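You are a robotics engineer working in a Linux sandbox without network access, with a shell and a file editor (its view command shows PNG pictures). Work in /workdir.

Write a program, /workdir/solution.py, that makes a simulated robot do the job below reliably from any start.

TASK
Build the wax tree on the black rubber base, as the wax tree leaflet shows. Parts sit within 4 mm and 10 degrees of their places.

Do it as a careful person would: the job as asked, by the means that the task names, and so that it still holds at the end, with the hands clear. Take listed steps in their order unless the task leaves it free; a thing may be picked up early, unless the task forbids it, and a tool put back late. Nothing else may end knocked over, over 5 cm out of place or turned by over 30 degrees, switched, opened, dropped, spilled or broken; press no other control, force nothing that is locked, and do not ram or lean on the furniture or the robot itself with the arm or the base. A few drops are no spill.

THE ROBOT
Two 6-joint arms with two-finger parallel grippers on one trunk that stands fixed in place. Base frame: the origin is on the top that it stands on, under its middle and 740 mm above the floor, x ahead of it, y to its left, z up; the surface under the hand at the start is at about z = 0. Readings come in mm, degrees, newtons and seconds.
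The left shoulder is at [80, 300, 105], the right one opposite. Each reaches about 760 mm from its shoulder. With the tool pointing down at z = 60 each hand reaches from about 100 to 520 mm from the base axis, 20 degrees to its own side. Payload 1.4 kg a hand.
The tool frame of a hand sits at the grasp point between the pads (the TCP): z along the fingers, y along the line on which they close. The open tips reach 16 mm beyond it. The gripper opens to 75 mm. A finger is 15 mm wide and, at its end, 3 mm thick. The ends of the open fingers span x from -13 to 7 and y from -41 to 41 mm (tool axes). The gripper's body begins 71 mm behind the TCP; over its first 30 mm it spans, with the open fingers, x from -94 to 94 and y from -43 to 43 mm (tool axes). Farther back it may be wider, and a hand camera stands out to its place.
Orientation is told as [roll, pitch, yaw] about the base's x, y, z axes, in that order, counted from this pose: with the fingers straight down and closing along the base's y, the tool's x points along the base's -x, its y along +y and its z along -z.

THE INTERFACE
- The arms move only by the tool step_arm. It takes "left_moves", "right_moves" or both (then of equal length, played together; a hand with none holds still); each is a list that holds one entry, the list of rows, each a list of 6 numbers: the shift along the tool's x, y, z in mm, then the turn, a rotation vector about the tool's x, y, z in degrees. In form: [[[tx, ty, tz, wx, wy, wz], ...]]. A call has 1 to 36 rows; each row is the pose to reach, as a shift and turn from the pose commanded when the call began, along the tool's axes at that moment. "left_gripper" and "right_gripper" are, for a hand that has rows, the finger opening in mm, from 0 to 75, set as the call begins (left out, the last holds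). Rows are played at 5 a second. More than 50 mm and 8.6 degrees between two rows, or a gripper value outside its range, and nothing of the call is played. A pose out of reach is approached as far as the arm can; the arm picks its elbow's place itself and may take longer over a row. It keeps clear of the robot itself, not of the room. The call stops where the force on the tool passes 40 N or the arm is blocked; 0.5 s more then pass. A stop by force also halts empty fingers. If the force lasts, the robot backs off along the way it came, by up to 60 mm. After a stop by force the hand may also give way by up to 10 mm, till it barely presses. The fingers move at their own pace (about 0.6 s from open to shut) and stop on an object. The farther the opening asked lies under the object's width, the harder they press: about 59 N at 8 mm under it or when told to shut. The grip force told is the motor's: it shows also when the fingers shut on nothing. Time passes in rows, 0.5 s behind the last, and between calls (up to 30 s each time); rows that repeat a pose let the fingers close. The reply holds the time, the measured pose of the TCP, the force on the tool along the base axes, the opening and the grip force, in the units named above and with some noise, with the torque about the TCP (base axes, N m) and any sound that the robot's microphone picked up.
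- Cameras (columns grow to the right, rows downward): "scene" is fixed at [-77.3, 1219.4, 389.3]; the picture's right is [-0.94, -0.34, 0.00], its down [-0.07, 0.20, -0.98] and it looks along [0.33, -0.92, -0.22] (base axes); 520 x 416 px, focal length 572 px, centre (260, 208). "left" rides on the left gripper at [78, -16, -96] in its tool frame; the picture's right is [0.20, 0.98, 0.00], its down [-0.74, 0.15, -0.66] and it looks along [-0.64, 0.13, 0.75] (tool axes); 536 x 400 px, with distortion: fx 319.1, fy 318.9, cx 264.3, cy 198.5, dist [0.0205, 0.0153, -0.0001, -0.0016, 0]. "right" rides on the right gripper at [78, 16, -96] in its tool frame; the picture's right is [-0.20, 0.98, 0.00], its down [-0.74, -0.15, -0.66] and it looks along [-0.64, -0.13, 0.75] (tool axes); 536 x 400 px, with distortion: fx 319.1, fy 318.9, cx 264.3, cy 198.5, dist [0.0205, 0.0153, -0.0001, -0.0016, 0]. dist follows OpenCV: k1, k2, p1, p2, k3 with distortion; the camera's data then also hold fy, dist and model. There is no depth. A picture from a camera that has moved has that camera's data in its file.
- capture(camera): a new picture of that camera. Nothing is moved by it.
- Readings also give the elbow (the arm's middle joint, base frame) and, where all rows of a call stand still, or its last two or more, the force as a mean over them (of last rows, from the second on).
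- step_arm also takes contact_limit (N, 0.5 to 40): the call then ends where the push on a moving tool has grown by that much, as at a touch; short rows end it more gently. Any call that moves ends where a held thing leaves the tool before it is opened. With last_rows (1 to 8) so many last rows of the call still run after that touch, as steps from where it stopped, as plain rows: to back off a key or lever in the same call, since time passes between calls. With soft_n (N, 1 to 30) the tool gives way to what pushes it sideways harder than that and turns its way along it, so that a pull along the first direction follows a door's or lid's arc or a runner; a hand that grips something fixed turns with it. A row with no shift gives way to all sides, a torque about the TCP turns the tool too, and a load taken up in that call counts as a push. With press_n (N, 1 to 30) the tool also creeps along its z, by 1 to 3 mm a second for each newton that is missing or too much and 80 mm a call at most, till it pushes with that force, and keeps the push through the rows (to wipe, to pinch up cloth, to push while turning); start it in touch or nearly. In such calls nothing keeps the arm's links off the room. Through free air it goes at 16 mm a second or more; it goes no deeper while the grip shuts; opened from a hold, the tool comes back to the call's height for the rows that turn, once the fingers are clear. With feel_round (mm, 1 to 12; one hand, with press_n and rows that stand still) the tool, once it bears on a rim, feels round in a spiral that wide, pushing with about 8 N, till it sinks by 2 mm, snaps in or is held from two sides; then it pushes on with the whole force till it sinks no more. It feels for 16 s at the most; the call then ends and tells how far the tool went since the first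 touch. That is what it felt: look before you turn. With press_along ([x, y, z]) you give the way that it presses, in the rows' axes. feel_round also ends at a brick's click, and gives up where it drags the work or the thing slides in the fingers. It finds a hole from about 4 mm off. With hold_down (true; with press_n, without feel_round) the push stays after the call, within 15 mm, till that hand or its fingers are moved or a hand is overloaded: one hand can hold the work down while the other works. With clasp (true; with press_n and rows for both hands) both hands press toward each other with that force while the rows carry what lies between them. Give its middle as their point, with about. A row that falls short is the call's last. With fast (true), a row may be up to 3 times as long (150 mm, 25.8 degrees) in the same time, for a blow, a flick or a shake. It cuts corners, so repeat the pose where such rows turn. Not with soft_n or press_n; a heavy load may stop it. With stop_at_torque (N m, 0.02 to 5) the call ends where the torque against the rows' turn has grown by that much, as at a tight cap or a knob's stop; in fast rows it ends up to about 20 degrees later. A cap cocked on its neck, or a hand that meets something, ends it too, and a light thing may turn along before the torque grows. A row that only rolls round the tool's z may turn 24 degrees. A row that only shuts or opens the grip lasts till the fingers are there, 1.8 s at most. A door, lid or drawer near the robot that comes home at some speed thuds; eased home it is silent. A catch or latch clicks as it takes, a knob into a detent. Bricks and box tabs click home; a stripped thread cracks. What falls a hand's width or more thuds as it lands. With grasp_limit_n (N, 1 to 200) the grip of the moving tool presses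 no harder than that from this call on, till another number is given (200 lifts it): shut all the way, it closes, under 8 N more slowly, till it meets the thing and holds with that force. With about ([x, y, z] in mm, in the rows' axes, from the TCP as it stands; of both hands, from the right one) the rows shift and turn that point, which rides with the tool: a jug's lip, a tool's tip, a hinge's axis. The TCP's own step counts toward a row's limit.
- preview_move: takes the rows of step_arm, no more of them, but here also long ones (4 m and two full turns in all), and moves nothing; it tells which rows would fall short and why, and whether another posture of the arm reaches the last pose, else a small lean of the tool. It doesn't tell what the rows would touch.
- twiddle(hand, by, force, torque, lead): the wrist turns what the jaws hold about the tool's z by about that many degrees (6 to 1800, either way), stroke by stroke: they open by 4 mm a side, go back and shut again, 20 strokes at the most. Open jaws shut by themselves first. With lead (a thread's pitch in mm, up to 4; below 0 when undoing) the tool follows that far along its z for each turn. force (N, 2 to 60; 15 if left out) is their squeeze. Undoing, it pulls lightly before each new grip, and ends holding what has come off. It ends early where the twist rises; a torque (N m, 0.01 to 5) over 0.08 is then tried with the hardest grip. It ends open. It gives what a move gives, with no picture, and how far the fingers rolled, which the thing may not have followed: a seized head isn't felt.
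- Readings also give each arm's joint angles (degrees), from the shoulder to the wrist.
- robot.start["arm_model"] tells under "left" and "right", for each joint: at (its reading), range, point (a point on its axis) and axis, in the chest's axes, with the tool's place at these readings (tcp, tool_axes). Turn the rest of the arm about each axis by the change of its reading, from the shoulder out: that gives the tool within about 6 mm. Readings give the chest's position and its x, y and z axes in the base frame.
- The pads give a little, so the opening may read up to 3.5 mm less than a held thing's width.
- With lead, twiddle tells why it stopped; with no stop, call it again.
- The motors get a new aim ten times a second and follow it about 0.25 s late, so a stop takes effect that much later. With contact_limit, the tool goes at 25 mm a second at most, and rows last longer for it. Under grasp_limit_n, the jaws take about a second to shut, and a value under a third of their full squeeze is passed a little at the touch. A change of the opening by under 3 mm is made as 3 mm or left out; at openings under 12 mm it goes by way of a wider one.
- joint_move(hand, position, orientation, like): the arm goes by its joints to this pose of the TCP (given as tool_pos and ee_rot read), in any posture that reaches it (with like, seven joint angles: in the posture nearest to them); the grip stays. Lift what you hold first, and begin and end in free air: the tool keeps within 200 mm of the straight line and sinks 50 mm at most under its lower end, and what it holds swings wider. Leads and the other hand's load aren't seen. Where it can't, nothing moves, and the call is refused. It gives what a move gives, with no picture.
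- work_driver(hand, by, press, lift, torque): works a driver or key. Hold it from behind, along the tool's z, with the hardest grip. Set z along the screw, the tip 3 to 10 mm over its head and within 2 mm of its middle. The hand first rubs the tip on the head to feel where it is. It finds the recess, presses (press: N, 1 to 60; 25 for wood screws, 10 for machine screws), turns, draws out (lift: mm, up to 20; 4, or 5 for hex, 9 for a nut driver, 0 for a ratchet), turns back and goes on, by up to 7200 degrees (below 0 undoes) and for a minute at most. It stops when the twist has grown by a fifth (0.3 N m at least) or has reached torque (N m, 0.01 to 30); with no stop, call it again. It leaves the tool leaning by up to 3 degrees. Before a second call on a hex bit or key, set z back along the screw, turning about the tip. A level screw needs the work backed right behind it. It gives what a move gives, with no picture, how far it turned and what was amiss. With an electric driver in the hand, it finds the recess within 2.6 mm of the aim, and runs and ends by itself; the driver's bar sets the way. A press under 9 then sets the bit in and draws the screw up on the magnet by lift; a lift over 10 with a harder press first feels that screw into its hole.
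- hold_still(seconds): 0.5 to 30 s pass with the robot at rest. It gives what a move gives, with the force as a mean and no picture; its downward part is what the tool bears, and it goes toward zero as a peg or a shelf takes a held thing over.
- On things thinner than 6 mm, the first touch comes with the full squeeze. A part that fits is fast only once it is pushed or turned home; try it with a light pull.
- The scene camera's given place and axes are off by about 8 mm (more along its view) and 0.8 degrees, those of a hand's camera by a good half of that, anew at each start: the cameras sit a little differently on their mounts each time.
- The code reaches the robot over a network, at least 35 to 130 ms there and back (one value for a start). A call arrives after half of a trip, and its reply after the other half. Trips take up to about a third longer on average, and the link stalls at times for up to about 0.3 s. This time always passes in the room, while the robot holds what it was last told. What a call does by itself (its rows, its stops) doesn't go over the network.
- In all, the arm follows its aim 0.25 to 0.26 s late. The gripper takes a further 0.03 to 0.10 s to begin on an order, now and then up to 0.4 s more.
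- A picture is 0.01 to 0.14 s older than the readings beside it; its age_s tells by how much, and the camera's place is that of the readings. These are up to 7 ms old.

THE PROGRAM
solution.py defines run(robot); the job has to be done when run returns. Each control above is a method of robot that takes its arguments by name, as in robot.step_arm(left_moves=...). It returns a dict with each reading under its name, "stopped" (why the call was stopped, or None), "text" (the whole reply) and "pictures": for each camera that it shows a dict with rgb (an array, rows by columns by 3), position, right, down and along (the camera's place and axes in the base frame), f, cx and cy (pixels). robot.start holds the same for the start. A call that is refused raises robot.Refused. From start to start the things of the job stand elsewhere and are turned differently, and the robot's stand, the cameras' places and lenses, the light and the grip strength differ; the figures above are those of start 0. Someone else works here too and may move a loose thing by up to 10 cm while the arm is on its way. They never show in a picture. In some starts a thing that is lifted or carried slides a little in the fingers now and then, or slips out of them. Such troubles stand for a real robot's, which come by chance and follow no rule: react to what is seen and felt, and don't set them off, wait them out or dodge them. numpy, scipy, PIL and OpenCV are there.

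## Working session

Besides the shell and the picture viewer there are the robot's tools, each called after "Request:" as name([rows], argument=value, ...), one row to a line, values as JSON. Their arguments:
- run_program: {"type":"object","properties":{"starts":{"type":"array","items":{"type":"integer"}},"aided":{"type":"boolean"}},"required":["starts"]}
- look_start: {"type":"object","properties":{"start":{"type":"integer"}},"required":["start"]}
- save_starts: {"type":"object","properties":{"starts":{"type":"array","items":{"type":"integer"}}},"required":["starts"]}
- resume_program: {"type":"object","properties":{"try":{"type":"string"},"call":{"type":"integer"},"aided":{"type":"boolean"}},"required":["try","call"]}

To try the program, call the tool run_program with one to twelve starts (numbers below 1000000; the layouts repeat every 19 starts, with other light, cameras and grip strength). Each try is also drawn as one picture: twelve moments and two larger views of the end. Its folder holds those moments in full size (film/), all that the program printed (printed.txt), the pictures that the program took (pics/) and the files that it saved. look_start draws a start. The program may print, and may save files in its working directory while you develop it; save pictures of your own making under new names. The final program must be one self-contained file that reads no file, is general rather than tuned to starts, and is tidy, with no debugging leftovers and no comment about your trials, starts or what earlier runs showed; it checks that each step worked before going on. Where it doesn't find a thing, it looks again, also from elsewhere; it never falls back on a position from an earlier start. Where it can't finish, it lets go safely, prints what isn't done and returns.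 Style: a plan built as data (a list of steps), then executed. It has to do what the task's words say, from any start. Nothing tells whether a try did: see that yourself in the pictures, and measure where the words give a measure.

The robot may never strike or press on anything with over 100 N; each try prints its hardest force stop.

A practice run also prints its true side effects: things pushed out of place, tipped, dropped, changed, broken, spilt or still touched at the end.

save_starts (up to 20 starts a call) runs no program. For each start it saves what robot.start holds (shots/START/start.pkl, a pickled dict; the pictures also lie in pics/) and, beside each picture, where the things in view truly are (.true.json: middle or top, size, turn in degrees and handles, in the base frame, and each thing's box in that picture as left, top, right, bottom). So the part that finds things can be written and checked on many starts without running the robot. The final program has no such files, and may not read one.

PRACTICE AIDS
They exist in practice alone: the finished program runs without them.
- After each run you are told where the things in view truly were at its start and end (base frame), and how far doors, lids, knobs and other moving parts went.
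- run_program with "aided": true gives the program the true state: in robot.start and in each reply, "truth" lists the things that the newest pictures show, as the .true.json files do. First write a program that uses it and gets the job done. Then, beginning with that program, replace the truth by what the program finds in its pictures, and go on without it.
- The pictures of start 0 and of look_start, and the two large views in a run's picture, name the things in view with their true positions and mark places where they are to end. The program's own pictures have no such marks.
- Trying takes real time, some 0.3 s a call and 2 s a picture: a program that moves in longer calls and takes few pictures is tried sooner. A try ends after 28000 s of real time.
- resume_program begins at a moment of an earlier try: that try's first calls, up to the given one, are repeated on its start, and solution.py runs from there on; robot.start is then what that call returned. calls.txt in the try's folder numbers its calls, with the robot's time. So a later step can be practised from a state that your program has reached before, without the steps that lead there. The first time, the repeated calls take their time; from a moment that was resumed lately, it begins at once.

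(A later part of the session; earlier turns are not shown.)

```bash
cd /workdir; cat src/g_world.py
```

```text
# ---------------------------------------------------------------- seeing

class Ground:
    """A map of where the table has been seen to be bare. Elsewhere there may be boards, blocks and bars."""

    CELL, CLUTTER = 4, 18
    XS, YS = np.arange(0, 680, CELL), np.arange(-520, 760, CELL)
    POINTS = grid(XS, YS, [0])

    def __init__(self):
        self.bare, self.margins = np.zeros(len(self.POINTS)), np.full(len(self.POINTS), -np.inf)

    def note(self, picture, camera, hidden):
        seen = carry(inv(camera), self.POINTS)
        pixels, far = picture.pixels(seen), norm(seen, axis=1)
        shown = picture.shows(pixels, 1) & (seen[:, 2] > 1) & (far < min(2.5 * camera[2, 3], 450))
        column, row = pixels[shown].round().astype(int).T
        grey = picture.grey[row, column]
        trust = 0.5 * (1 - hidden[row, column]) * np.where(grey, 1, (camera[2, 3] / far[shown]) ** 3)  # low views miss spots behind things
        self.bare[shown] += trust * (grey - self.bare[shown])
        bare = np.uint8(self.bare > 0.3).reshape(len(self.XS), -1)
        outside, inside = (cv2.distanceTransform(mask, cv2.DIST_L2, 5).ravel() for mask in (bare, 1 - bare))
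        self.margins = self.CELL * (outside - inside)

    def height(self, points, berths):
        """How high each point has to be to give the clutter a berth."""
        cells = ((points - self.POINTS[0]) / self.CELL).round().astype(int)
        margins = self.margins[np.ravel_multi_index((cells[..., 0], cells[..., 1]), (len(self.XS), len(self.YS)), 'clip')]
        return np.interp(margins - berths, (-8, 12), (1, 0)) * (self.CLUTTER + berths / 3)


class World:
    """The arms and the things that their cameras have found."""

    BOARD_TOP = 14
    SHOVE = [4, 4, 0.05, 0.1, 0.1, 6]  # how a thing may move on the table,
    WOBBLE = [0.3, 0.3, 0.6, 3, 3, 4]  # in its seat,
    SLIDE = [3, 0.5, 3, 3, 9, 3]  # and in the fingers, along the tool's axes

    def __init__(self, robot):
        self.robot, self.belief, self.ground, self.things = robot, Belief(), Ground(), []
        self.arms = [Arm(robot, side, self.belief) for side in FEET]
        self.losses = []  # where things have gone missing
        self.bearings = []  # directions in which the right camera has seen things that the left one found

    def oriented(self, arm):
        """Whether an arm knows its place well enough not to take a pattern for its neighbour."""
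        return arm is self.arms[0] or len(self.bearings) > 2

    def other(self, arm):
        return self.arms[arm is self.arms[0]]

    def loose(self, name):
        """The things of a name that lie on their own and were seen there from two places."""
        return [thing for thing in self.things if thing.name == name and not thing.parent and thing.proven]

    def borne(self, thing):
        return [other for other in self.things if thing in other.stack()[1:]]

    def load(self, arm):
        return [thing for thing in self.things if arm.held in thing.stack()]

    @staticmethod
    def slide(thing, sigmas):
        """The covariance for a held thing that shifts and turns between the pads, along the tool's axes."""
        effect = adjoint(inv(thing.pose) @ shift(PINCH))
        return effect @ variance(sigmas) @ effect.T

    def jolt(self, thing):
        """The covariance for how a thing may have moved on its own, if it is not where it was."""
        if isinstance(thing.parent, Tool):
            return self.slide(thing, self.SLIDE)
        if thing.parent:
            return variance(self.WOBBLE)
        steady = not thing.kind.foot and not slanted(thing.pose)
        return level_variance(thing.pose, self.SHOVE) + (not steady) * variance(self.WOBBLE)

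    def forget(self, thing):
        for each in [each for each in self.things if thing in each.stack()]:
            self.losses += [each.middle()] * each.proven
            self.things.remove(each)
            self.belief.remove(each)

    def solids(self, arm):
        """The solids of the hands, and of each thing that may be in view, in the frame of an arm's camera."""
        back = inv(arm.camera.place())

        def in_view(solid):
            middle = carry(solid.pose, solid.shape.middle)
            return (np.abs(middle[:2]) < middle[2] * arm.lens.centre / arm.lens.focal + 1.3 * solid.shape.radius).all()

        hands = [solid._replace(pose=back @ solid.pose) for each in self.arms for solid in each.solids()]
        things = {thing: Solid(thing.kind.colour, thing.kind.shape, back @ thing.place()) for thing in self.things}
        return list(filter(in_view, hands)), {thing: solid for thing, solid in things.items() if in_view(solid)}

    def capture(self, arm):
        return Picture(self.robot.capture(camera=arm.side)['pictures'][arm.side])

    def learn(self, rates, fit, floor):
        """The measurement that a fit amounts to, where it is no better than a floor; and how surprising it is."""
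        strength, axes = np.linalg.eigh(fit.information)
        axes, strength = axes[:, strength > 1e-3].T, strength[strength > 1e-3]
        sensitivity, surprise = axes @ rates, axes @ fit.pull / strength
        noise = np.diag(1 / strength) + axes @ floor @ axes.T
        oddness = surprise @ np.linalg.solve(sensitivity @ self.belief.spread @ sensitivity.T + noise, surprise)
        return (sensitivity, surprise, noise), oddness

    def find_fingers(self, picture, arm):
        """Finds how a camera sits on its hand from the outline of the fingers."""
        pieces = [shape.points[piece] + side * arm.opening / 2 * Y for side, shape in FINGERS.items() for piece in shape.pieces]
        pose, rates = arm.tool.seen_from(arm.camera)
        roots = Solid('black', Shape([grid((-90, 5), (-80, 80), (-42, -100))]), pose)
        fit = picture.fit(Solid('black', Shape(pieces), pose), rates @ self.belief.spread @ rates.T, [roots], True)
        if fit and fit.share > 0.72:
            self.belief.measure(*self.learn(rates, fit, variance([0.3] * 3 + [0.25] * 3))[0])
            arm.finger_fits += 1

    def look(self, arm, explore=False, steady=()):
        """Takes a picture and brings the belief up to date; the steady things have just been seen by the other camera.
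        Tells for the things that it could judge whether they are there."""
        picture = self.capture(arm)
        if arm.finger_fits < 3 and arm.opening > 70:
            self.find_fingers(picture, arm)
        eye, oriented = arm.camera.place()[:3, 3], self.oriented(arm)
        ranges = {thing: norm(thing.middle() - eye) for thing in self.solids(arm)[1] if oriented or not thing.kind.foot}
        near = sorted((thing for thing in ranges if ranges[thing] < 450), key=ranges.get)[:None if explore else 16]
        near.sort(key=lambda thing: (not thing.proven, len(thing.misses), ranges[thing] / thing.kind.shape.radius ** 0.5))
        verdicts = {}
        for thing in near:
            movable = list(itertools.takewhile(lambda each: each not in steady and not verdicts.get(each), thing.stack()))
            verdict = self.track(picture, arm, thing, movable, any(verdicts.values()))
            if verdict is not None:
                verdicts[thing] = verdict
                self.judge(thing, verdict, eye)
            if verdict and not oriented:
                thing.note(self.bearings, eye)
        for older, thing in itertools.combinations(list(self.things), 2):
            double = thing.kind.colour == older.kind.colour and not thing.proven and not older.misses
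            if double and norm(thing.middle() - older.middle()) < 0.7 * older.kind.shape.radius:
                self.forget(thing)
        if oriented:
            hands, things = self.solids(arm)
            known = grown(picture.paint(hands + [solid for thing, solid in things.items() if not thing.misses]), 2)
            self.ground.note(picture, arm.camera.place(), known)
        if oriented and explore:
            self.discover(picture, arm, 1 - known)
            self.follow_base(picture, arm)
        return verdicts

    def judge(self, thing, seen, eye):
        """Notes whether a thing was seen. One that is missed from several sides is gone, unless what bears it has moved."""
        if seen:
            thing.misses.clear()
            thing.note(thing.sights, eye)
        elif not any(below.misses for below in thing.stack()[1:]):
            thing.note(thing.misses, eye)
            if len(thing.misses) > thing.proven + bool(thing.parent) and not self.borne(thing) and not isinstance(thing.parent, Tool):
                self.forget(thing)

    def follow_base(self, picture, arm):
        """If the base has turned up elsewhere, moves the tree there."""
        bases = self.loose('base')
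        if len(bases) < 2 or not bases[0].misses:
            return
        old, new = bases[0], bases[-1]
        new.pose = shift(new.pose[:3, 3] - old.pose[:3, 3]) @ old.pose
        for thing in sorted(self.borne(old), key=lambda thing: len(thing.stack())):
            thing.sights, thing.misses = [], []
            thing.loosen(self.jolt(thing) if thing.kind.foot else variance([0, 0, 0, 0, 0, 4]))
            if thing.parent is old:
                thing.parent = new
            elif not thing.kind.foot:
                self.turn_tier(picture, arm, thing)
        self.forget(old)

    def turn_tier(self, picture, arm, wheel):
        """Turns a wheel with its patterns till their colours agree with a picture."""
        tier = [wheel] + [thing for thing in self.things if thing.parent is wheel and thing.kind.foot]

        def agreement(yaw):
            pose = inv(arm.camera.place()) @ wheel.place() @ turn(yaw * Z) @ inv(wheel.place())
            solids = [Solid(thing.kind.colour, thing.kind.shape, pose @ thing.place()) for thing in tier]
            return sum(cv2.mean(picture.likeness[solid.colour], picture.paint([solid]))[0] for solid in solids) - abs(yaw) / 3000

        wheel.pose = wheel.pose @ turn(max(range(-180, 180, 4), key=agreement) * Z)

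    def hiding(self, arm, thing):
        """The solids that may hide some of a thing."""
        hands, things = self.solids(arm)
        solids = hands + [solid for other, solid in things.items() if other is not thing]
        place = thing.place()
        if thing.kind.foot and place[2, 3] < self.BOARD_TOP and not fallen(place):
            solids.append(Solid('wood', BOARD, inv(arm.camera.place()) @ shift(place[:3, 3] * [1, 1, 0])))
        return solids

    def track(self, picture, arm, thing, movable, anchored):
        """Fits a thing that may have moved with some of its stack. Gives whether it is there, or None if the picture
        cannot tell. Unless the picture is anchored by other things, the arm may be off as well."""
        kind = thing.kind
        pose, rates = thing.seen_from(arm.camera)
        solid, others = Solid(kind.colour, kind.shape, pose), self.hiding(arm, thing)
        watched = thing is self.other(arm).held  # the camera that rides with it misjudges its distance alike each time
        doubt = watched * shift_variance(0.006 * self.other(arm).camera.seen_from(thing)[0][:3, 3])
        spread, sight = rates @ self.belief.spread @ rates.T + doubt, inv(pose)[:3, 3]
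        scale = picture.focal[0] / norm(sight)
        fit = picture.fit(solid, spread, others, search=scale * (np.diag(spread) @ [1, 1, 1, 0.3, 0.3, 0]) ** 0.5 > 3)
        if fit is None or fit.count < max(0.45 * scale * kind.shape.radius, 14) and not watched:
            return None
        plain = fit.count > 1.2 * scale * kind.shape.radius and scale > 0.9
        jolts = {each: self.jolt(each) for each in movable} or ({thing: 30 * doubt} if watched and plain else {})
        if fit.share < 0.8:
            wide = 3 * spread + sum(rates[:, each.rows] @ jolt @ rates[:, each.rows].T for each, jolt in jolts.items())
            second = picture.fit(solid, wide, others, search=True)
            if second and second.share > max(0.5 + fit.share / 2, 0.78) and second.count > (0.5 if watched else 0.7) * fit.count:
                fit = second
            elif fit.share < 0.62 and plain and movable and self.respin(picture, thing, solid, wide, others):
                return self.track(picture, arm, thing, [], anchored)
        if fit.share < (0.62 if thing.proven else 0.75):
            return False if plain and fit.share < 0.5 else None
        floor = variance([0.05, 0.05, 0.05, 0.25, 0.25, 0.4 if kind.period else 1000]) + shift_variance(0.002 * sight)
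        thing.loosen(doubt)
        for boldness in 0.3, 1, 4:
            measurement, oddness = self.learn(rates, fit, floor)
            if oddness < 25:
                break
            if anchored and not jolts:
                return None
            for each, jolt in jolts.items():
                each.loosen(boldness * jolt)
            if not anchored:
                arm.tool.doubt()
            if not thing.proven:
                thing.sights.clear()
        self.belief.measure(*measurement)
        return True

    def respin(self, picture, thing, solid, spread, others):
        """Tries whether a part on the tree has spun in its seat, and if so turns it."""
        stride = thing.kind.period // 6 * isinstance(thing.parent, Thing)
        spin = variance([0, 0, 0, 3, 3, stride / 2])
        fits = [picture.fit(solid._replace(pose=solid.pose @ turn(k * stride * Z)), spread + spin, others, search=True)
                for k in range(-2, 4) if stride]
        best = max((fit for fit in fits if fit and fit.share > 0.85 and fit.count > 20), key=lambda fit: fit.count * fit.share ** 4, default=None)
        if best:
            thing.pose = thing.pose @ turn(six_of(inv(solid.pose) @ best.pose)[3:])
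            thing.loosen(spin + self.jolt(thing))
        return bool(best)

    def discover(self, picture, arm, free):
        """Tries to explain each patch of colour that no known thing accounts for."""
        for colour, mask in picture.masks.items():
            mask = cv2.morphologyEx(mask, cv2.MORPH_CLOSE, np.ones((9, 9))) if colour == 'black' else mask
            patches = cv2.morphologyEx(mask.astype(np.uint8) * free, cv2.MORPH_OPEN, np.ones((9, 9) if colour == 'black' else (1, 1)))
            boxes = cv2.connectedComponentsWithStats(patches)[2][1:]
            for box in sorted(boxes[boxes[:, 4] > 70].tolist(), key=lambda box: -box[4])[:8]:
                for score, name, pose in self.guesses(picture, arm, colour, (mask - 0.5) * free, box)[:2]:
                    if score > 0.5 and self.admit(picture, arm, name, pose, slanted(pose)):
                        break

    def resting_poses(self, kind):
        """The ways in which a kind stands or lies, or leans on something after a fall, each at many headings."""
        yield [shift(kind.foot * Z) @ turn(yaw * Z) for yaw in range(0, kind.period % 360 or 1, 12)]
        leaning = itertools.product((60, 90, 120) if kind.foot else (20, 60, 90, 120), range(0, kind.period or 1, 45))
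        for tilt, roll in {*kind.lying, *(leaning if self.losses and kind.lying else ())}:
            pose = turn(tilt * X) @ turn(roll * Z)
            pose[2, 3] = -carry(pose, kind.shape.points)[:, 2].min()
            yield [turn(yaw * Z) @ pose for yaw in range(0, 360, 15)]

    def guesses(self, picture, arm, colour, evidence, box):
        """For each way of resting, the pose that best explains a patch, as (score, name, pose); the best comes first."""
        camera, found = arm.camera.place(), []

        def put(pose, shape, pixel):
            middle, ray = carry(pose, shape.middle), camera[:3, :3] @ picture.ray(pixel)
            reach = np.clip((middle[2] - camera[2, 3]) / min(ray[2], -0.01), 60, 480)
            return shift((camera[:3, 3] + reach * ray - middle) * [1, 1, 0]) @ pose

        def slid(pose, shape):
            solid = Solid(colour, shape, inv(camera) @ pose)
            score, move = picture.match(solid, evidence, box)
            return score, put(pose, shape, picture.pixels(carry(solid.pose, shape.middle)) + move)

        centre = np.array(box[:2]) + np.array(box[2:4]) / 2
        if -430 * unit(camera[:3, :3] @ picture.ray(centre))[2] < camera[2, 3] - 30:
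            return found
        for name, kind in KINDS.items():
            for poses in self.resting_poses(kind) if kind.colour == colour else ():
                score, pose = max((slid(put(pose, kind.shape, centre), kind.shape) for pose in poses), key=lambda pair: pair[0])
                if score > 0.3:
                    score, pose = slid(pose, kind.shape)
                    found.append((score - 0.05 * slanted(pose), name, pose))
        return sorted(found, key=lambda guess: -guess[0])

    def admit(self, picture, arm, name, pose, rough):
        """Adds a thing if its outline fits near a guessed pose. After a rough guess, it starts over from that fit."""
        kind, camera = KINDS[name], arm.camera.place()
        resting = [9, 14, 14] if slanted(pose) else [0.15, 0.3, 0.3]
        thing = Thing(self.belief, name, pose, level_variance(pose, [4, 4, *resting, 10]))
        self.things.append(thing)
        seen, rates = thing.seen_from(arm.camera)
        sight, others = inv(seen)[:3, 3], self.hiding(arm, thing)
        sight = sight / (pose[2, :3] @ sight)
        height = pose[2, :3] @ (rates @ self.belief.spread @ rates.T)[:3, :3] @ pose[2, :3]
        spread = level_variance(pose, [2, 2, 0.1, resting[1] + 1, resting[2] + 1, 10]) + height * shift_variance(sight)
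        fit = picture.fit(Solid(kind.colour, kind.shape, seen), spread, others, search=True)
        scale = picture.focal[0] / norm(pose[:3, 3] - camera[:3, 3])
        if fit is None or rough or fit.share < 0.75 or fit.count < 1.1 * scale * kind.shape.radius:
            self.forget(thing)
            return bool(fit and rough) and self.admit(picture, arm, name, camera @ fit.pose, False)
        thing.loosen(level_variance(pose, [60, 60, 0, 0, 0, 20]))
        angle = 5 if slanted(pose) else 1
        floor = variance([0.3, 0.3, 0.3, angle, angle, 1 + angle if kind.period else 1000]) + shift_variance(2 * sight)
        self.belief.measure(*self.learn(rates, fit, floor)[0])
        thing.note(thing.sights, camera[:3, 3])
        return True
```

```bash
cd /workdir; cat src/h_pilot.py
```

```text
# ---------------------------------------------------------------- getting about

def posture(reach, height, yaw, tilt):
    return inverse(shift(reach * X) @ grasp_pose(height, yaw, tilt))


def view_postures():
    ahead = np.array([posture(*choice) for choice in grid(range(130, 560, 60), range(70, 330, 50), (-50, -25, 0, 25, 50),
                                                           range(-20, 71, 15))])
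    ahead = ahead[leeway(ahead) > 4]
    swings = np.random.default_rng(0).uniform(0, 20, len(ahead))
    return np.vstack([ahead + np.outer(swings + first, SWING) for first in range(-120, 120, 20)])


TUCKED, ALOFT, VIEWS = posture(150, 180, 0, 14), posture(300, 340, 0, 55), view_postures()
MAST = np.array([(-0.25 * z, 0, z, 55) for z in range(20, 500, 60)])
COLUMNS = np.array([(x, y, z, 45) for x, y, _ in FEET.values() for z in (20, 60, 100)])
LINK_BALLS = np.array([(*np.maximum(1 - np.abs(np.arange(4) - at), 0), radius) for at, radius in  # as blends of the joints' places
                       [(0.6, 50), (0.8, 50), (1, 70), (1.2, 65), (1.4, 55), (1.6, 50), (1.8, 47), (2, 47), (2.5, 45), (3, 45)]])
HAND_BALLS = np.array([(85, 0, -100, 30), (35, 0, -110, 30), (-45, 0, -130, 50), (-85, 0, -166, 45)]
                      + [(x, side * y, z, r) for side in (-1, 1)
                         for x, y, z, r in [(-5, 38, -2, 20), (-20, 35, -45, 40), (-60, 30, -75, 45)]])
HAND_WIRE, FINGER_WIRES = HAND.wire(30), {side: shape.wire(14) for side, shape in FINGERS.items()}
TABLE = grid(range(0, 620, 40), range(-480, 740, 40), [20])


def hand_wire(opening):
    return np.vstack([HAND_WIRE] + [wire + side * opening / 2 * Y for side, wire in FINGER_WIRES.items()])


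class Pilot(World):
    """Moves the arms clear of all things, and points their cameras."""

    LEAFLET_FOOT = 460  # till the leaflet is found, it is taken to stand right behind the parts and all across the table
    OTHER_JOB = (300, 450)  # tall things may stand this far ahead, and this far to the right of the base
    MOST_VIEWS = 45

    def __init__(self, robot):
        super().__init__(robot)
        self.dice = np.random.default_rng(0)

    @staticmethod
    def arm_balls(arm, joints=None):
        joints = arm.joints if joints is None else joints
        links = LINK_BALLS[:, :4] @ carry(arm.foot.place(), forward(joints)[1])
        return np.r_[np.c_[links, LINK_BALLS[:, 4]], np.c_[carry(arm.poses(joints), HAND_BALLS[:, :3]), HAND_BALLS[:, 3]]]

    def obstacles(self, skipped=()):
        return np.vstack([MAST, COLUMNS] + [thing.balls() for thing in self.things if thing not in skipped])

    def load_balls(self, arm):
        balls = np.vstack([np.zeros((0, 4))] + [thing.balls() for thing in self.load(arm)])
        return np.c_[carry(inv(arm.tool.place()), balls[:, :3]), balls[:, 3]]

    def clearance(self, arm, joints, opening, balls, load=True):
        """For each posture, the distance of hand, load and forearm from the nearest of some balls; 60 at the most."""
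        local = carry(inv(arm.poses(joints)), balls[:, :3])
        near = (np.abs(local - [-8, 0, -75]) - balls[:, 3:] < [172, 130, 185]).all(-1)
        points, gaps = local[near], np.full(near.shape, np.inf)
        folded = np.c_[points[:, 0], np.abs(points[:, 1]) - opening / 2, points[:, 2]]
        from_fingers = np.maximum(FINGERS[1].distance(folded), norm(np.maximum(folded * [1, -1, 1] - [6.4, 0, 15], 0), axis=1))
        gaps[near] = np.min([from_fingers, HAND.distance(points)]
                            + [norm(points - ball[:3], axis=1) - ball[3] for ball in self.load_balls(arm) if load], axis=0)
        knots = carry(arm.foot.place(), forward(joints)[1])
        for ball in LINK_BALLS:
            gaps = np.minimum(gaps, cdist(ball[:4] @ knots, balls[:, :3]) - ball[4])
        return np.minimum((gaps - balls[:, 3]).min(1), 60)

    def corners(self, arm, joints, opening, load=True):
        balls = [ball[:3] + ball[3] * np.r_[np.eye(3), -np.eye(3)] for ball in self.load_balls(arm) if load]
        return carry(arm.poses(joints), np.vstack([hand_wire(opening)] + balls))

    def room(self, corners):
        """How far hands are from the leaflet, from where the next job may be, and from the robot's back."""
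        x, y, z = np.moveaxis(corners, -1, 0)
        leaflet = (corners - self.LEAFLET_FOOT * X) @ SHEET[:3, 2]
        for found in self.loose('leaflet')[-1:]:
            leaflet = LEAFLET.distance(carry(inv(found.pose), corners.reshape(-1, 3))).reshape(x.shape)
        base = max([thing.pose[1, 3] for thing in self.loose('base')], default=FEET['left'][1])
        other_job = np.maximum(self.OTHER_JOB[0] - x, y - base + self.OTHER_JOB[1])
        return np.minimum(np.minimum(leaflet, other_job), x + 120).min(-1)

    def route(self, arm, goal, opening, balls):
        """The postures through which the way to a goal is short and clear, and many postures along that way."""
        ends = np.array([arm.joints, goal])
        stops = [*ends, *arm.trail[-6:], *(TUCKED + np.outer(self.dice.uniform(0, 30) + np.arange(-105, 90, 30), SWING))]
        for joints in *ends, ends.mean(0):
            stops += [joints + share * (toward - joints) * (1 - SWING) for toward in (ALOFT, TUCKED) for share in (0.2, 0.5, 1)]
            stops += [raised(joints, 40), raised(joints, 100), joints + 20 * SWING, joints - 20 * SWING, joints - 15 * SHOULDER]
        stops = np.array(stops)
        counts = 2 + (norm((stops[:, None] - stops) * [1, 1, 1, 0.7, 0.5, 0.3], axis=-1) / 2).astype(int)

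        def margins(way):
            corners = self.corners(arm, way, opening)
            return np.c_[self.clearance(arm, way, opening, balls), corners[..., 2].min(1) - Ground.CLUTTER - 6,
                         self.room(corners), 4 * leeway(way)]

        def risk(way):
            left = margins(way)
            return np.inf if (left < least).any() else (np.maximum(28 - left[:, :3], 0) ** 2).sum() / 15

        costs, ways, least = counts + 5.0, {}, np.minimum(margins(ends).min(0), 12) - 4
        while True:
            before, legs, last = dijkstra(costs, indices=0, return_predecessors=True)[1], [], 1
            if before[last] < 0:
                raise Trouble(f'the {arm.side} arm has no free way')
            while last:
                legs.insert(0, (before[last], last))
                last = before[last]
            if all(leg in ways for leg in legs):
                return [stops[last] for _, last in legs], np.vstack([ways[leg] for leg in legs])
            for leg in set(legs) - set(ways):
                ways[leg] = np.linspace(*stops[list(leg)], counts[leg])
                costs[leg] += risk(ways[leg])

    def drive(self, arm, goal, opening=None):
        """Takes an arm to a posture, round the things and the other arm."""
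        balls = np.r_[self.obstacles(self.load(arm)), self.arm_balls(self.other(arm))]
        for joints in self.route(arm, goal, max(arm.opening, opening or 0), balls)[0]:
            arm.trail.append(arm.joints)
            arm.glide(joints, opening)

    def travel(self, arm, goal, opening=None):
        """Takes an arm to a posture; the other arm folds up and swings aside first if it is in the way."""
        other, width = self.other(arm), max(arm.opening, opening or 0)
        way = np.vstack([self.route(arm, goal, width, self.obstacles(self.load(arm)))[1], raised(goal, -50)])

        def gap(joints):
            return self.clearance(arm, way, width, self.arm_balls(other, joints)).min()

        if gap(other.joints) < 50:
            self.drive(other, max(TUCKED + np.outer([0, 30, 60, 90], SWING) * np.sign(other.stand[1, 3]), key=gap))
        self.drive(arm, goal, opening)

    @staticmethod
    def in_sight(arm, views, points, radius):
        """For each posture and point: whether a ball there is in plain view past the open fingers, and the way to it."""
        cameras, lens = arm.poses(views) @ arm.camera.pose, arm.lens
        back = inv(arm.camera.pose)
        hand = [Solid('black', shape, back @ shift(side * 37.5 * Y)) for side, shape in FINGERS.items()]
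        free = cv2.distanceTransform(np.pad(1 - lens.paint(hand + [Solid('black', PALM, back)]), 1), cv2.DIST_L2, 3)
        seen = carry(inv(cameras).astype(np.float32), points.astype(np.float32))
        pixels = seen[..., :2] / np.maximum(seen[..., 2:], 1) * lens.focal + lens.centre + 1
        column, row = np.moveaxis(np.clip(pixels, 0, lens.size + 1).astype(int), -1, 0)
        return free[row, column] * seen[..., 2] > radius * lens.focal[0], points - cameras[:, None, :3, 3]

    def coverage(self, arm, views, things):
        """How well, from 0 to 1, each posture shows each spot of the table, and each of some things from a new side."""
        plain, ways = self.in_sight(arm, views, np.vstack([TABLE] + [thing.middle() for thing in things]), 22)
        far = norm(ways, axis=-1)
        shares = plain * np.clip((420 - far) / 130, 0, 1) * np.clip(-2.5 * ways[..., 2] / far - 0.8, 0, 1)
        for i, thing in enumerate(things, len(TABLE)):
            for before in thing.misses + thing.sights * (not thing.checked) if self.oriented(arm) else self.bearings:
                shares[:, i] *= ways[:, i] @ before < (Thing.APART - 0.02) * far[:, i]
        return shares

    def best_view(self, arm, views, merits, balls):
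        """The posture of the highest merit that is well clear of all things and has a way to it, and that merit."""
        for batch in np.array_split(np.argsort(-merits)[:1500], 15):
            corners = self.corners(arm, views[batch], 75)
            clear = (self.clearance(arm, views[batch], 75, balls) > 40) & (self.room(corners) > 25)
            for i in batch[clear & (corners[..., 2].min(1) > 85) & (merits[batch] > 0)][:1]:
                with suppress(Trouble):
                    self.route(arm, views[i], 75, balls)
                    return merits[i], views[i]
        return 0, None

    def survey(self, found, views=MOST_VIEWS):
        """Looks over the table till `found()` holds and no thing is in doubt; first where things were lost or are known to be."""
        fresh = np.ones(len(TABLE))
        for _ in range(views):
            doubtful = [thing for thing in self.things if (thing.misses or not thing.checked) and len(thing.misses) < 3
                        and not isinstance(thing.parent, Tool) and not any(below.misses for below in thing.stack()[1:])]
            if found() and not any(thing.proven for thing in doubtful) and all(map(self.oriented, self.arms)):
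                break
            landmarks = [thing for thing in self.things if thing.proven and not thing.kind.foot]
            anchors = self.losses or [thing.middle() for thing in self.things if thing.proven] or [self.arms[0].tool.place()[:3, 3]]
            away = norm((TABLE[:, None] - anchors)[..., :2], axis=-1).min(1)
            weights = np.r_[fresh / (1 + (away / 130) ** 4) * (not found()), [3 + 12 * thing.proven for thing in doubtful]]
            options = []
            for arm in self.arms if self.loose('base') else self.arms[:1]:
                stride = norm((VIEWS - arm.joints) * [1, 1, 1, 0.5, 0.5, 0.3], axis=1)
                some = (stride > 12) & (self.dice.random(len(VIEWS)) < 0.33)
                if self.oriented(arm):
                    merits = self.coverage(arm, VIEWS[some], doubtful) @ weights * (0.3 if arm.held else 1)
                else:
                    merits = self.coverage(arm, VIEWS[some], landmarks)[:, len(TABLE):].sum(1) * 30
                balls = np.r_[self.obstacles(self.load(arm)), self.arm_balls(self.other(arm), TUCKED)]
                options.append((*self.best_view(arm, VIEWS[some], merits / (1 + (stride[some] / 70) ** 2), balls), arm))
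            merit, view, arm = max(options, key=lambda option: option[0])
            if not merit:
                break
            self.travel(arm, view, None if arm.held else 75)
            covered = self.coverage(arm, arm.joints[None], doubtful)[0] * self.oriented(arm)
            verdicts, eye = self.look(arm, explore=True), arm.camera.place()[:3, 3]
            fresh *= 1 - 0.8 * covered[:len(TABLE)]
            for thing in itertools.compress(doubtful, covered[len(TABLE):] > 0.5):
                if thing.parent:  # it may be hidden by the rest of the tree
                    thing.note(thing.misses or thing.sights, eye)
                elif thing not in verdicts:
                    self.judge(thing, False, eye)
        for thing in [thing for thing in self.things if not thing.proven]:
            self.forget(thing)

    def watch(self, arm, point, goal):
        """Brings the other camera to where it sees a point from the side while an arm works there; gives its arm or none."""
        other = self.other(arm)
        views = np.vstack([other.joints, VIEWS])
        plain, ways = (a[:, 0] for a in self.in_sight(other, views, point[None], 42))
        far, sight = norm(ways, axis=1), unit(point - (arm.poses(goal) @ arm.camera.pose)[:3, 3])
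        merits = plain * norm(np.cross(unit(ways), sight), axis=1) ** 2 / np.maximum(far, 220)
        solids = [solid._replace(pose=arm.poses(goal) @ inv(arm.tool.place()) @ solid.pose) for solid in arm.solids()]
        solids += [Solid('', thing.kind.shape, thing.place()) for thing in self.things if thing is not arm.held]
        for spot in point, point + 12 * Z:
            hidden = np.zeros(plain.sum(), bool)
            for _, shape, pose in solids:
                hidden |= np.isfinite(shape.hit(carry(inv(pose), spot), -unit(ways[plain]) @ pose[:3, :3]))
            merits[plain] *= 1 - 0.5 * hidden
        merits /= 1 + norm(views - other.joints, axis=1) ** 0.5 / 25
        balls = np.r_[self.obstacles(), self.arm_balls(arm), self.arm_balls(arm, goal)]
        merit, view = self.best_view(other, views, merits, balls)
        if merit and norm(view - other.joints) > 0:
            self.drive(other, view, 75)
        return [other] if merit else []
```

```bash
cd /workdir; cat src/i_skills.py
```

```text
# ---------------------------------------------------------------- picking and putting

Transfer = namedtuple('Transfer', 'cost arm thing grasp width seat', defaults=[None] * 5)
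NO_TRANSFER = Transfer(np.inf)
Offset = namedtuple('Offset', 'beside height tilt twist')


def cheapest(transfers):
    return min(transfers, key=lambda transfer: transfer.cost, default=NO_TRANSFER)


class Seat(namedtuple('Seat', 'parent pose play datum tenant', defaults=[180, None, None])):
    """Where a part belongs: a pose on another thing or on the table, and the twist that it may have there.
    With a datum, the pose counts as if the parent were in line with that thing. A tenant has to be moved out first."""

    @property
    def fineness(self):
        """The twist to aim for."""
        return 0.3 + self.play / 6

    def place(self):
        below = self.parent.place() if self.parent else np.eye(4)
        twist = Seat(None, below).offset(self.datum).twist if self.datum else 0
        return below @ turn(twist * Z) @ self.pose

    def turns(self, thing):
        """The seats in which a thing looks as it does in this one; if it sits there already, the nearest alone."""
        seats = [self._replace(pose=self.pose @ turn(yaw * Z)) for yaw in range(0, 360, thing.kind.period or 20)]
        if self.parent and thing.parent is self.parent:
            return [min(seats, key=lambda seat: norm(seat.pose - thing.pose))]
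        return seats

    def offset(self, thing):
        pose = inv(self.place()) @ thing.place()
        return Offset(norm(pose[:2, 3]), pose[2, 3], lean(pose), wrap(heading(pose[:3, 0]), thing.kind.period or 1))

    def distance(self, thing):
        return norm(np.multiply(self.offset(thing), [1, 1, 0.1, 0.1]))

    def has_home(self, thing):
        """Whether a thing is all the way in, however it is twisted."""
        beside, height, tilt, _ = self.offset(thing)
        return max(beside, abs(height)) < 2.5 and tilt < 18

    def holds(self, thing):
        """Whether a thing sits within the 4 mm and 10 degrees that are asked for."""
        beside, height, tilt, twist = self.offset(thing)
        return np.hypot(beside, height) < 4 and max(tilt, abs(twist)) < 10


class Fitter(Pilot):
    """Takes parts and sets them into their seats."""

    AWKWARD = 90  # a transfer that costs more may be better made by way of the table
    WIDE, NARROW = 24, 12  # how much wider than a part the fingers open
    SQUEEZE, TOUCH = 30, 4  # N
    CREEP = [0.2, 0.05, 0.2, 0.4, 1, 0.4]  # how a part may shift between the pads as it is pulled or pushed

    def hold_costs(self, arm, poses, opening, balls):
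        """How awkward it is to work in each pose; infinite where it can't be done."""
        joints = arm.solve(poses)
        costs, left = np.full(poses.shape[:-2], np.inf), leeway(joints)
        can = left > 4
        if can.any():
            clear, corners = self.clearance(arm, joints[can], opening, balls, False), self.corners(arm, joints[can], opening, False)
            berths = np.minimum(5 - hand_wire(opening)[:, 2] / 3, 12)  # the tips are guided more finely than the rest
            scrape = (self.ground.height(corners, berths) - corners[..., 2]).max(1)
            body, elbow = carry(poses[can], HAND.points)[..., 2].min(1), joints[can][:, 2]
            wants = np.maximum([9 - clear, 4.5 - clear, scrape, scrape - 5, 40 - body, 25 - self.room(corners), 80 - elbow], 0)
            cost = (30 / left[can] + [1 / 3, 10, 1 / 3, 4, 1 / 60, 1 / 15, 1 / 150] @ wants ** 2
                    + 3 * (norm(poses[can][:, :3, 3] - arm.stand[:3, 3], axis=1) / 400) ** 4)
            costs[can] = np.where((clear > 1) & (body > 2), cost, np.inf)
        return costs

    def gape(self, thing, width):
        return width + (self.NARROW if thing.parent or fallen(thing.pose) else self.WIDE)

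    @staticmethod
    def grips(kind, place):
        """For each way to grip a part at a place: the width, the tool's poses, and how awkward each of them is.
        With the camera tilted far up, the part hides its own lower end."""
        for grip in kind.grips:
            headings = grip.headings or heading(place[2]) + np.arange(0, 360, 180 if fallen(place) else 10)
            yaws, tilts = grid(headings, range(-120, 121) if fallen(place) else range(-60, 76, 5)).T
            costs = grip.cost + np.minimum(((tilts - 22) / 14) ** 2, 25) + 2 * np.clip(-15 - tilts, 0, 25)
            yield grip.width, place @ grasp_pose(grip.height, yaws, tilts), costs

    @staticmethod
    def grabs(kind, place):
        """Like `grips`, for taking a fallen part from above at any angle, which is good enough to shift it."""
        points, choices = carry(place, kind.shape.wire(2)), grid((0, 180), range(-30, 31, 15))
        for slant, aside in grid(range(-75, 91, 15), (-5, 0, 5)):
            frame = shift(carry(place, kind.grips[0].height * Z)) @ turn((heading(place[:3, 2]) + slant) * Z) @ shift(aside * X)
            along, across, _ = carry(inv(frame), points).T
            low, high = np.percentile(across[np.abs(along) < 6], [0, 100])
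            poses = frame @ shift((low + high) / 2 * Y) @ grasp_pose(0, *choices.T)
            yield high - low, poses, abs(slant) / 8 + 2 * abs(aside) + (choices[:, 1] / 20) ** 2

    def transfers(self, thing, place, seats, grips=None):
        """For each seat the easiest way to get a thing into it from a place with one grasp; the tips keep off the ground."""
        best, balls, heights = [NO_TRANSFER] * len(seats), self.obstacles([thing]), carry(place, thing.kind.shape.points)[:, 2]
        for arm, (width, poses, costs) in itertools.product(self.arms, grips or self.grips(thing.kind, place)):
            gape = self.gape(thing, width)
            tips = carry(poses, grid((-7, 7), (-gape / 2, gape / 2), [15.3]))[..., 2].min(1)
            rise = np.maximum(heights.min() + min(0.13 * np.ptp(heights), 3) - tips, 0)
            grasps = inv(place) @ (poses + np.multiply.outer(rise, shift(Z) - np.eye(4)))
            costs = np.where(np.abs(poses[:, 2, 1]) < 0.2, costs + rise + self.hold_costs(arm, place @ grasps, gape, balls), np.inf)
            for tried in thing.tries if np.allclose(place, thing.place()) else ():
                alike = np.einsum('nij,ij->nj', grasps[:, :3, 1:3], tried[:3, 1:3]) ** 8
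                costs += alike[:, 0] * (8 * alike[:, 1] + 30 * fallen(place))
            can = np.isfinite(costs)
            if can.any():
                best = [cheapest([rival, self.delivery(arm, thing, grasps[can], costs[can], width, seat)])
                        for rival, seat in zip(best, seats)]
        return best

    def delivery(self, arm, thing, grasps, costs, width, seat):
        """The best of some grasps for working at a seat."""
        turns, balls = seat.turns(thing), self.obstacles([thing, seat.tenant] + self.borne(thing))
        poses = np.array([turned.place() for turned in turns])[:, None] @ grasps
        costs = costs + self.hold_costs(arm, poses, width + self.NARROW, balls) + 40 * bool(seat.tenant)
        way, grasp = np.unravel_index(costs.argmin(), costs.shape)
        return Transfer(costs.min(), arm, thing, grasps[grasp], width, turns[way])

    def rests(self, thing, pose):
        """Seats on free spots of the table that have a thing as in a pose, but at all headings."""
        balls, shape = self.obstacles([thing] + self.borne(thing)), thing.kind.shape
        pose = shift(-np.r_[carry(pose, shape.middle)[:2], carry(pose, shape.points)[:, 2].min()]) @ pose
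        points, seats = Ground.POINTS, []
        space = np.min([self.ground.margins, self.room(points[:, None]) - 40,
                        (cdist(points, balls[:, :3]) - balls[:, 3]).min(1)], axis=0) - shape.radius
        merits = np.minimum(space, 60) - np.abs(points[:, 0] - 320) / 8 - norm(points - thing.middle(), axis=1) / 20
        for _ in range(6):
            if space.max() > 8:
                spot = points[space > 8][merits[space > 8].argmax()]
                seats += [Seat(None, shift(spot) @ turn(yaw * Z) @ pose) for yaw in range(0, 360, 30)]
                space[norm(points - spot, axis=1) < 100] = 0
        return seats

    def relay(self, thing, seats):
        """The transfer to the place on the table from which a thing is best brought to one of its seats."""
        kind, place = thing.kind, thing.place()

        def sequel(pose):
            if kind.foot:  # a pattern ends up on its face
                pose = shift([*pose[:2, 3], 3]) @ turn((heading(pose[:3, 2]) + 90) * Z) @ turn(90 * X)
            return min(cheapest(self.transfers(thing, pose, seats)).cost, 300) + 100 * bool(kind.foot and not fallen(place))

        firsts = self.transfers(thing, place, self.rests(thing, place), fallen(place) and self.grabs(kind, place))
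        return cheapest(first._replace(cost=first.cost + sequel(first.seat.pose)) for first in firsts if first.cost < np.inf)

    def servo(self, arm, look, goal, point, tolerance, patience=30):
        """Nudges an arm till `look()` shows it in the posture `goal()`. The tolerance widens as the tries go by."""
        least = np.inf
        for tries in range(patience):
            look()
            rates = arm.strictness(point, tolerance)
            error = norm(rates @ (goal() - arm.joints))
            least = min(least, error)
            if least > 3 + 40 / (1 + tries) and tries > 3:
                break
            if error < 1.3 + 1.5 * tries / patience or not arm.mend(goal(), rates):
                return
        raise Astray(f'the {arm.side} hand does not come to rest at its goal')

    def confirm(self, arms, *things):
        """Looks with some arms, makes sure that their pictures do not speak against some things, and gives all that they show."""
        judged, seen = [], []
        for arm in arms:
            verdicts = self.look(arm, steady=seen)
            judged += verdicts
            seen += filter(verdicts.get, verdicts)
        for thing in things:
            if thing not in seen and (thing in judged or thing not in self.things):
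                raise Trouble(f'the {thing.name} is not where it should be')
        return seen

    def eye(self, arms, target, *things):
        """Like `confirm`, but the target, or some of the stack that it belongs to, has to be seen."""
        if not any(seen.stack()[-1] is target.stack()[-1] for seen in self.confirm(arms, target, *things)):
            self.judge(target.stack()[-1], False, arms[0].camera.place()[:3, 3])
            raise Trouble(f'the {target.name} is not in sight')

    def shake(self, thing):
        """Allows for what a touch may have done to a thing and to all below it."""
        for each in thing.stack():
            each.loosen(self.jolt(each) * (0.05 if each.parent else 0.005))

    def approach(self, arm, thing, grasp, width):
        """Brings the open fingers down round a thing."""
        def goal(height):
            return raised(arm.solve(thing.place() @ grasp), height)

        thing.tries.append(grasp)
        self.travel(arm, goal(65), self.gape(thing, width))
        for look, height in (self.confirm, 32), (self.eye, 3):
            look([arm], thing)
            arm.glide(goal(height), pace=0.6)

    def seize(self, arm, thing, grasp, width):
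        """Shuts the fingers on the thing between them; on the tree it does so gently. A fallen thing is tried even
        if something keeps the hand from the very spot, and it may swing round between the pads."""
        askew = fallen(thing.place())
        with suppress(Astray if askew else ()):
            self.servo(arm, lambda: self.confirm([arm], thing), lambda: arm.solve(thing.place() @ grasp), PINCH,
                       [0.4, 0.4, 1.5, 0.8, 0.8, 2] if thing.parent else [0.9, 0.9, 1.5, 2, 2, 3], 6 if askew else 30)
        arm.grip(0, grasp_limit_n=self.TOUCH if thing.parent else self.SQUEEZE)
        self.shake(thing)
        if not (2 if askew else width - 4) < arm.opening < width + 4:
            arm.grip(self.gape(thing, width))
            raise Trouble(f'the fingers did not close on the {thing.name}')
        thing.attach(arm.tool)
        arm.held, arm.deliveries = thing, 0
        thing.loosen(self.slide(thing, [1.5, 1.5, 1, 10, 5, 10] if askew else [0.4, 1.2, 0.4, 2, 1.5, 3]))
        self.confirm([arm], thing)

    def stem_is_free(self, arm):
        """Whether the lower end of the held pattern shows."""
        picture, colour = self.capture(arm), arm.held.kind.colour
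        end = picture.paint([Solid(colour, Shape([stem(5)]), arm.held.seen_from(arm.camera)[0])])
        return cv2.mean(picture.likeness[colour], end)[0] > 0.2

    def pick(self, arm, thing, grasp, width):
        """Takes a thing up. A slanted stem would jam in its hole, and one that brings its board along is put back."""
        home, plugged = Seat(thing.parent, thing.pose), thing.kind.foot and not fallen(thing.pose)
        self.approach(arm, thing, grasp, width)
        self.seize(arm, thing, grasp, width)
        if home.parent:
            arm.grip(0, grasp_limit_n=self.SQUEEZE)
        place, pivot = thing.place(), thing.kind.depth / 2 * Z
        if plugged and slanted(place):
            upright = shift(carry(place, pivot)) @ turn(heading(place[:3, 0]) * Z) @ shift(-pivot)
            arm.glide(raised(arm.solve(upright @ inv(thing.pose)), 1), pace=0.4, straight=True)
        below = arm.joints
        arm.lift(55)
        thing.loosen(self.slide(thing, self.CREEP))
        self.confirm([arm], thing)
        if plugged and arm.opening > 2 and not self.stem_is_free(arm):
            arm.glide(below, pace=0.3, straight=True)
            self.release(arm, home)
            raise Trouble(f'the {thing.name} sticks in its hole')

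    def move(self, arm, thing, grasp, width, seat):
        self.pick(arm, thing, grasp, width)
        self.deliver(arm, [seat])

    def straighten(self, arm, thing, grasp, width, seat):
        """Turns a part in its seat till it is in line, unless a close look shows that it is."""
        self.approach(arm, thing, grasp, width)
        self.confirm([arm], thing)
        if abs(seat.offset(thing).twist) > seat.play:
            (self.square if thing.kind.foot else self.turn_back)(arm, thing, grasp, width, seat)
        self.leave([arm], thing)

    def square(self, arm, thing, grasp, width, seat):
        """Lets the pads bring a pattern into line without gripping it."""
        self.servo(arm, lambda: self.look(arm), lambda: arm.solve(seat.place() @ grasp), PINCH, [0.6, 0.6, 1.5, 1.5, 1.5, 1.5])
        for opening in width + 4, width, width + 4, self.gape(thing, width):
            arm.grip(opening, grasp_limit_n=self.TOUCH)
        thing.pose = seat.pose
        thing.loosen(2 * self.jolt(thing))

    def turn_back(self, arm, thing, grasp, width, seat):
        self.seize(arm, thing, grasp, width)
        place = shift(Z / 2) @ seat.place()
        with suppress(Trouble):
            self.servo(arm, lambda: self.look(arm), lambda: arm.solve(place @ inv(thing.pose)), thing.pose[:3, 3],
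                       [0.5, 0.5, 1, 0.6, 0.6, seat.fineness])
        self.release(arm, seat)

    def deliver(self, arm, seats):
        """Brings the held thing to the easiest of some seats. If this grasp is no good for that, it goes on the table."""
        thing = arm.held

        def best(choices):
            return cheapest(self.delivery(arm, thing, inv(thing.pose)[None], 0, arm.opening, seat) for seat in choices)

        arm.deliveries += 1 + len(thing.misses)
        transfer = best(seats if arm.deliveries < 4 else [])
        for pose in [np.eye(4)] * (not thing.kind.foot) + [thing.place(), FINGERS_DOWN @ thing.pose]:
            if transfer.cost > self.AWKWARD and arm.deliveries > 1:
                transfer = cheapest([transfer, best(self.rests(thing, pose))])
        if transfer.cost == np.inf:
            raise Trouble(f'the {thing.name} sits badly in the hand')
        if transfer.seat.parent:
            self.put(arm, transfer.seat)
        else:
            self.lay(arm, transfer.seat)

    def release(self, arm, seat):
        """Lets go in two stages, so that the part sinks into its seat between the pads."""
        thing = arm.held
        for opening in arm.opening + np.array([3.3, self.NARROW]):
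            arm.grip(opening)
        arm.held = None
        thing.attach(seat.parent)
        thing.pose = shift((seat.pose - thing.pose)[2, 3] * Z) @ thing.pose
        thing.loosen(variance([0.3, 0.3, 2, 3, 3, 3] if seat.parent else [1.5, 1.5, 1.5, 3, 3, 3]))

    def leave(self, arms, thing):
        """Takes the first arm's open hand off a part on the tree, and sees how the part sits."""
        self.shake(thing.parent)
        self.confirm(arms)
        arms[0].lift(50)
        self.shake(thing)
        for below in thing.stack()[1:-1]:
            below.come_to_rest()
        self.eye(arms, thing.parent, thing)

    def lose(self, arm, seats):
        """Gives up the thing that has left a hand. If it was over a seat, it is looked for there first."""
        thing, arm.held = arm.held, None
        for seat in sorted(seats, key=lambda seat: seat.distance(thing))[:1]:
            if seat.offset(thing).beside < 5:
                thing.attach(seat.parent)
                thing.pose, thing.misses = seat.pose, [Z]
                return
        self.forget(thing)

    def lay(self, arm, seat):
        """Lays the held thing down on the table."""
        self.travel(arm, raised(arm.solve(seat.pose @ inv(arm.held.pose)), 45))
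        self.look(arm)
        arm.glide(raised(arm.solve(seat.pose @ inv(arm.held.pose)), 2), pace=0.4, straight=True)
        arm.held.tries.clear()
        self.release(arm, seat)
        arm.lift(55)
        self.look(arm)

    def put(self, arm, seat):
        """Lines the held part up over its seat, lowers it well into it, and lets go. The tree is loose and bears no push."""
        thing, depth = arm.held, arm.held.kind.depth

        def tip():
            return thing.pose[:3, 3]

        def entry():
            return arm.solve(seat.place() @ shift((depth - 1) * Z) @ inv(thing.pose))

        def gap():
            """How far over the rim the part is lined up; the longer the arm's lever, the more its nudges stray."""
            return max(arm.rates(tip())[2, 1] ** 2 / 12, 3)

        def hover(extra=0):
            return entry() + SHOULDER * (1 + gap() + extra) / arm.rates(tip())[2, 1]

        def height():
            return seat.offset(thing).height

        def look():
            self.eye(eyes, seat.parent, thing)

        def feel():
            thing.loosen(self.slide(thing, self.CREEP))
            self.shake(seat.parent)
            look()

        def enter():
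            self.servo(arm, look, hover, tip(), [0.25, 0.25, gap() / 2, 1.3, 1.3, seat.fineness])
            above, level = arm.joints, seat.place()
            for _ in range(3):
                arm.sink(tip(), height() - depth + 4.2)
                feel()
                beside = seat.offset(thing).beside
                tipped = lean(inv(level) @ seat.place()) * bool(thing.kind.foot)  # a stem on a cup's rim tips the wheel
                if height() < depth - max(1.5 + 2 * tipped, 2.5) and beside < 2.5:
                    return True
                if beside > (0.9 if height() > depth - 1.2 else 2.5) or tipped > 0.9:
                    break
            arm.nudge((above - arm.joints) * SHOULDER)
            feel()
            return False

        self.travel(arm, raised(entry(), 45))
        self.confirm([arm], thing, seat.parent)
        eyes = [arm] + self.watch(arm, carry(seat.place(), (depth + 5) * Z), entry())
        look()
        arm.glide(hover(gap()), pace=0.6, straight=True)
        if not any(enter() for _ in range(4)):
            raise Trouble(f'the {thing.name} does not find its seat')
        for force in [] if thing.kind.foot else [0, 2, 6]:
            if height() < 3.5:
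                break
            way = arm.rates(tip())[:3, 1]
            if not force and (height() - 2) * norm(way[:2]) < -way[2]:
                arm.sink(tip(), height() - 2)
            else:
                arm.press(raised(arm.joints, 1 - height()), tip(), force)
            feel()
        self.release(arm, seat)
        self.leave(eyes, thing)
```

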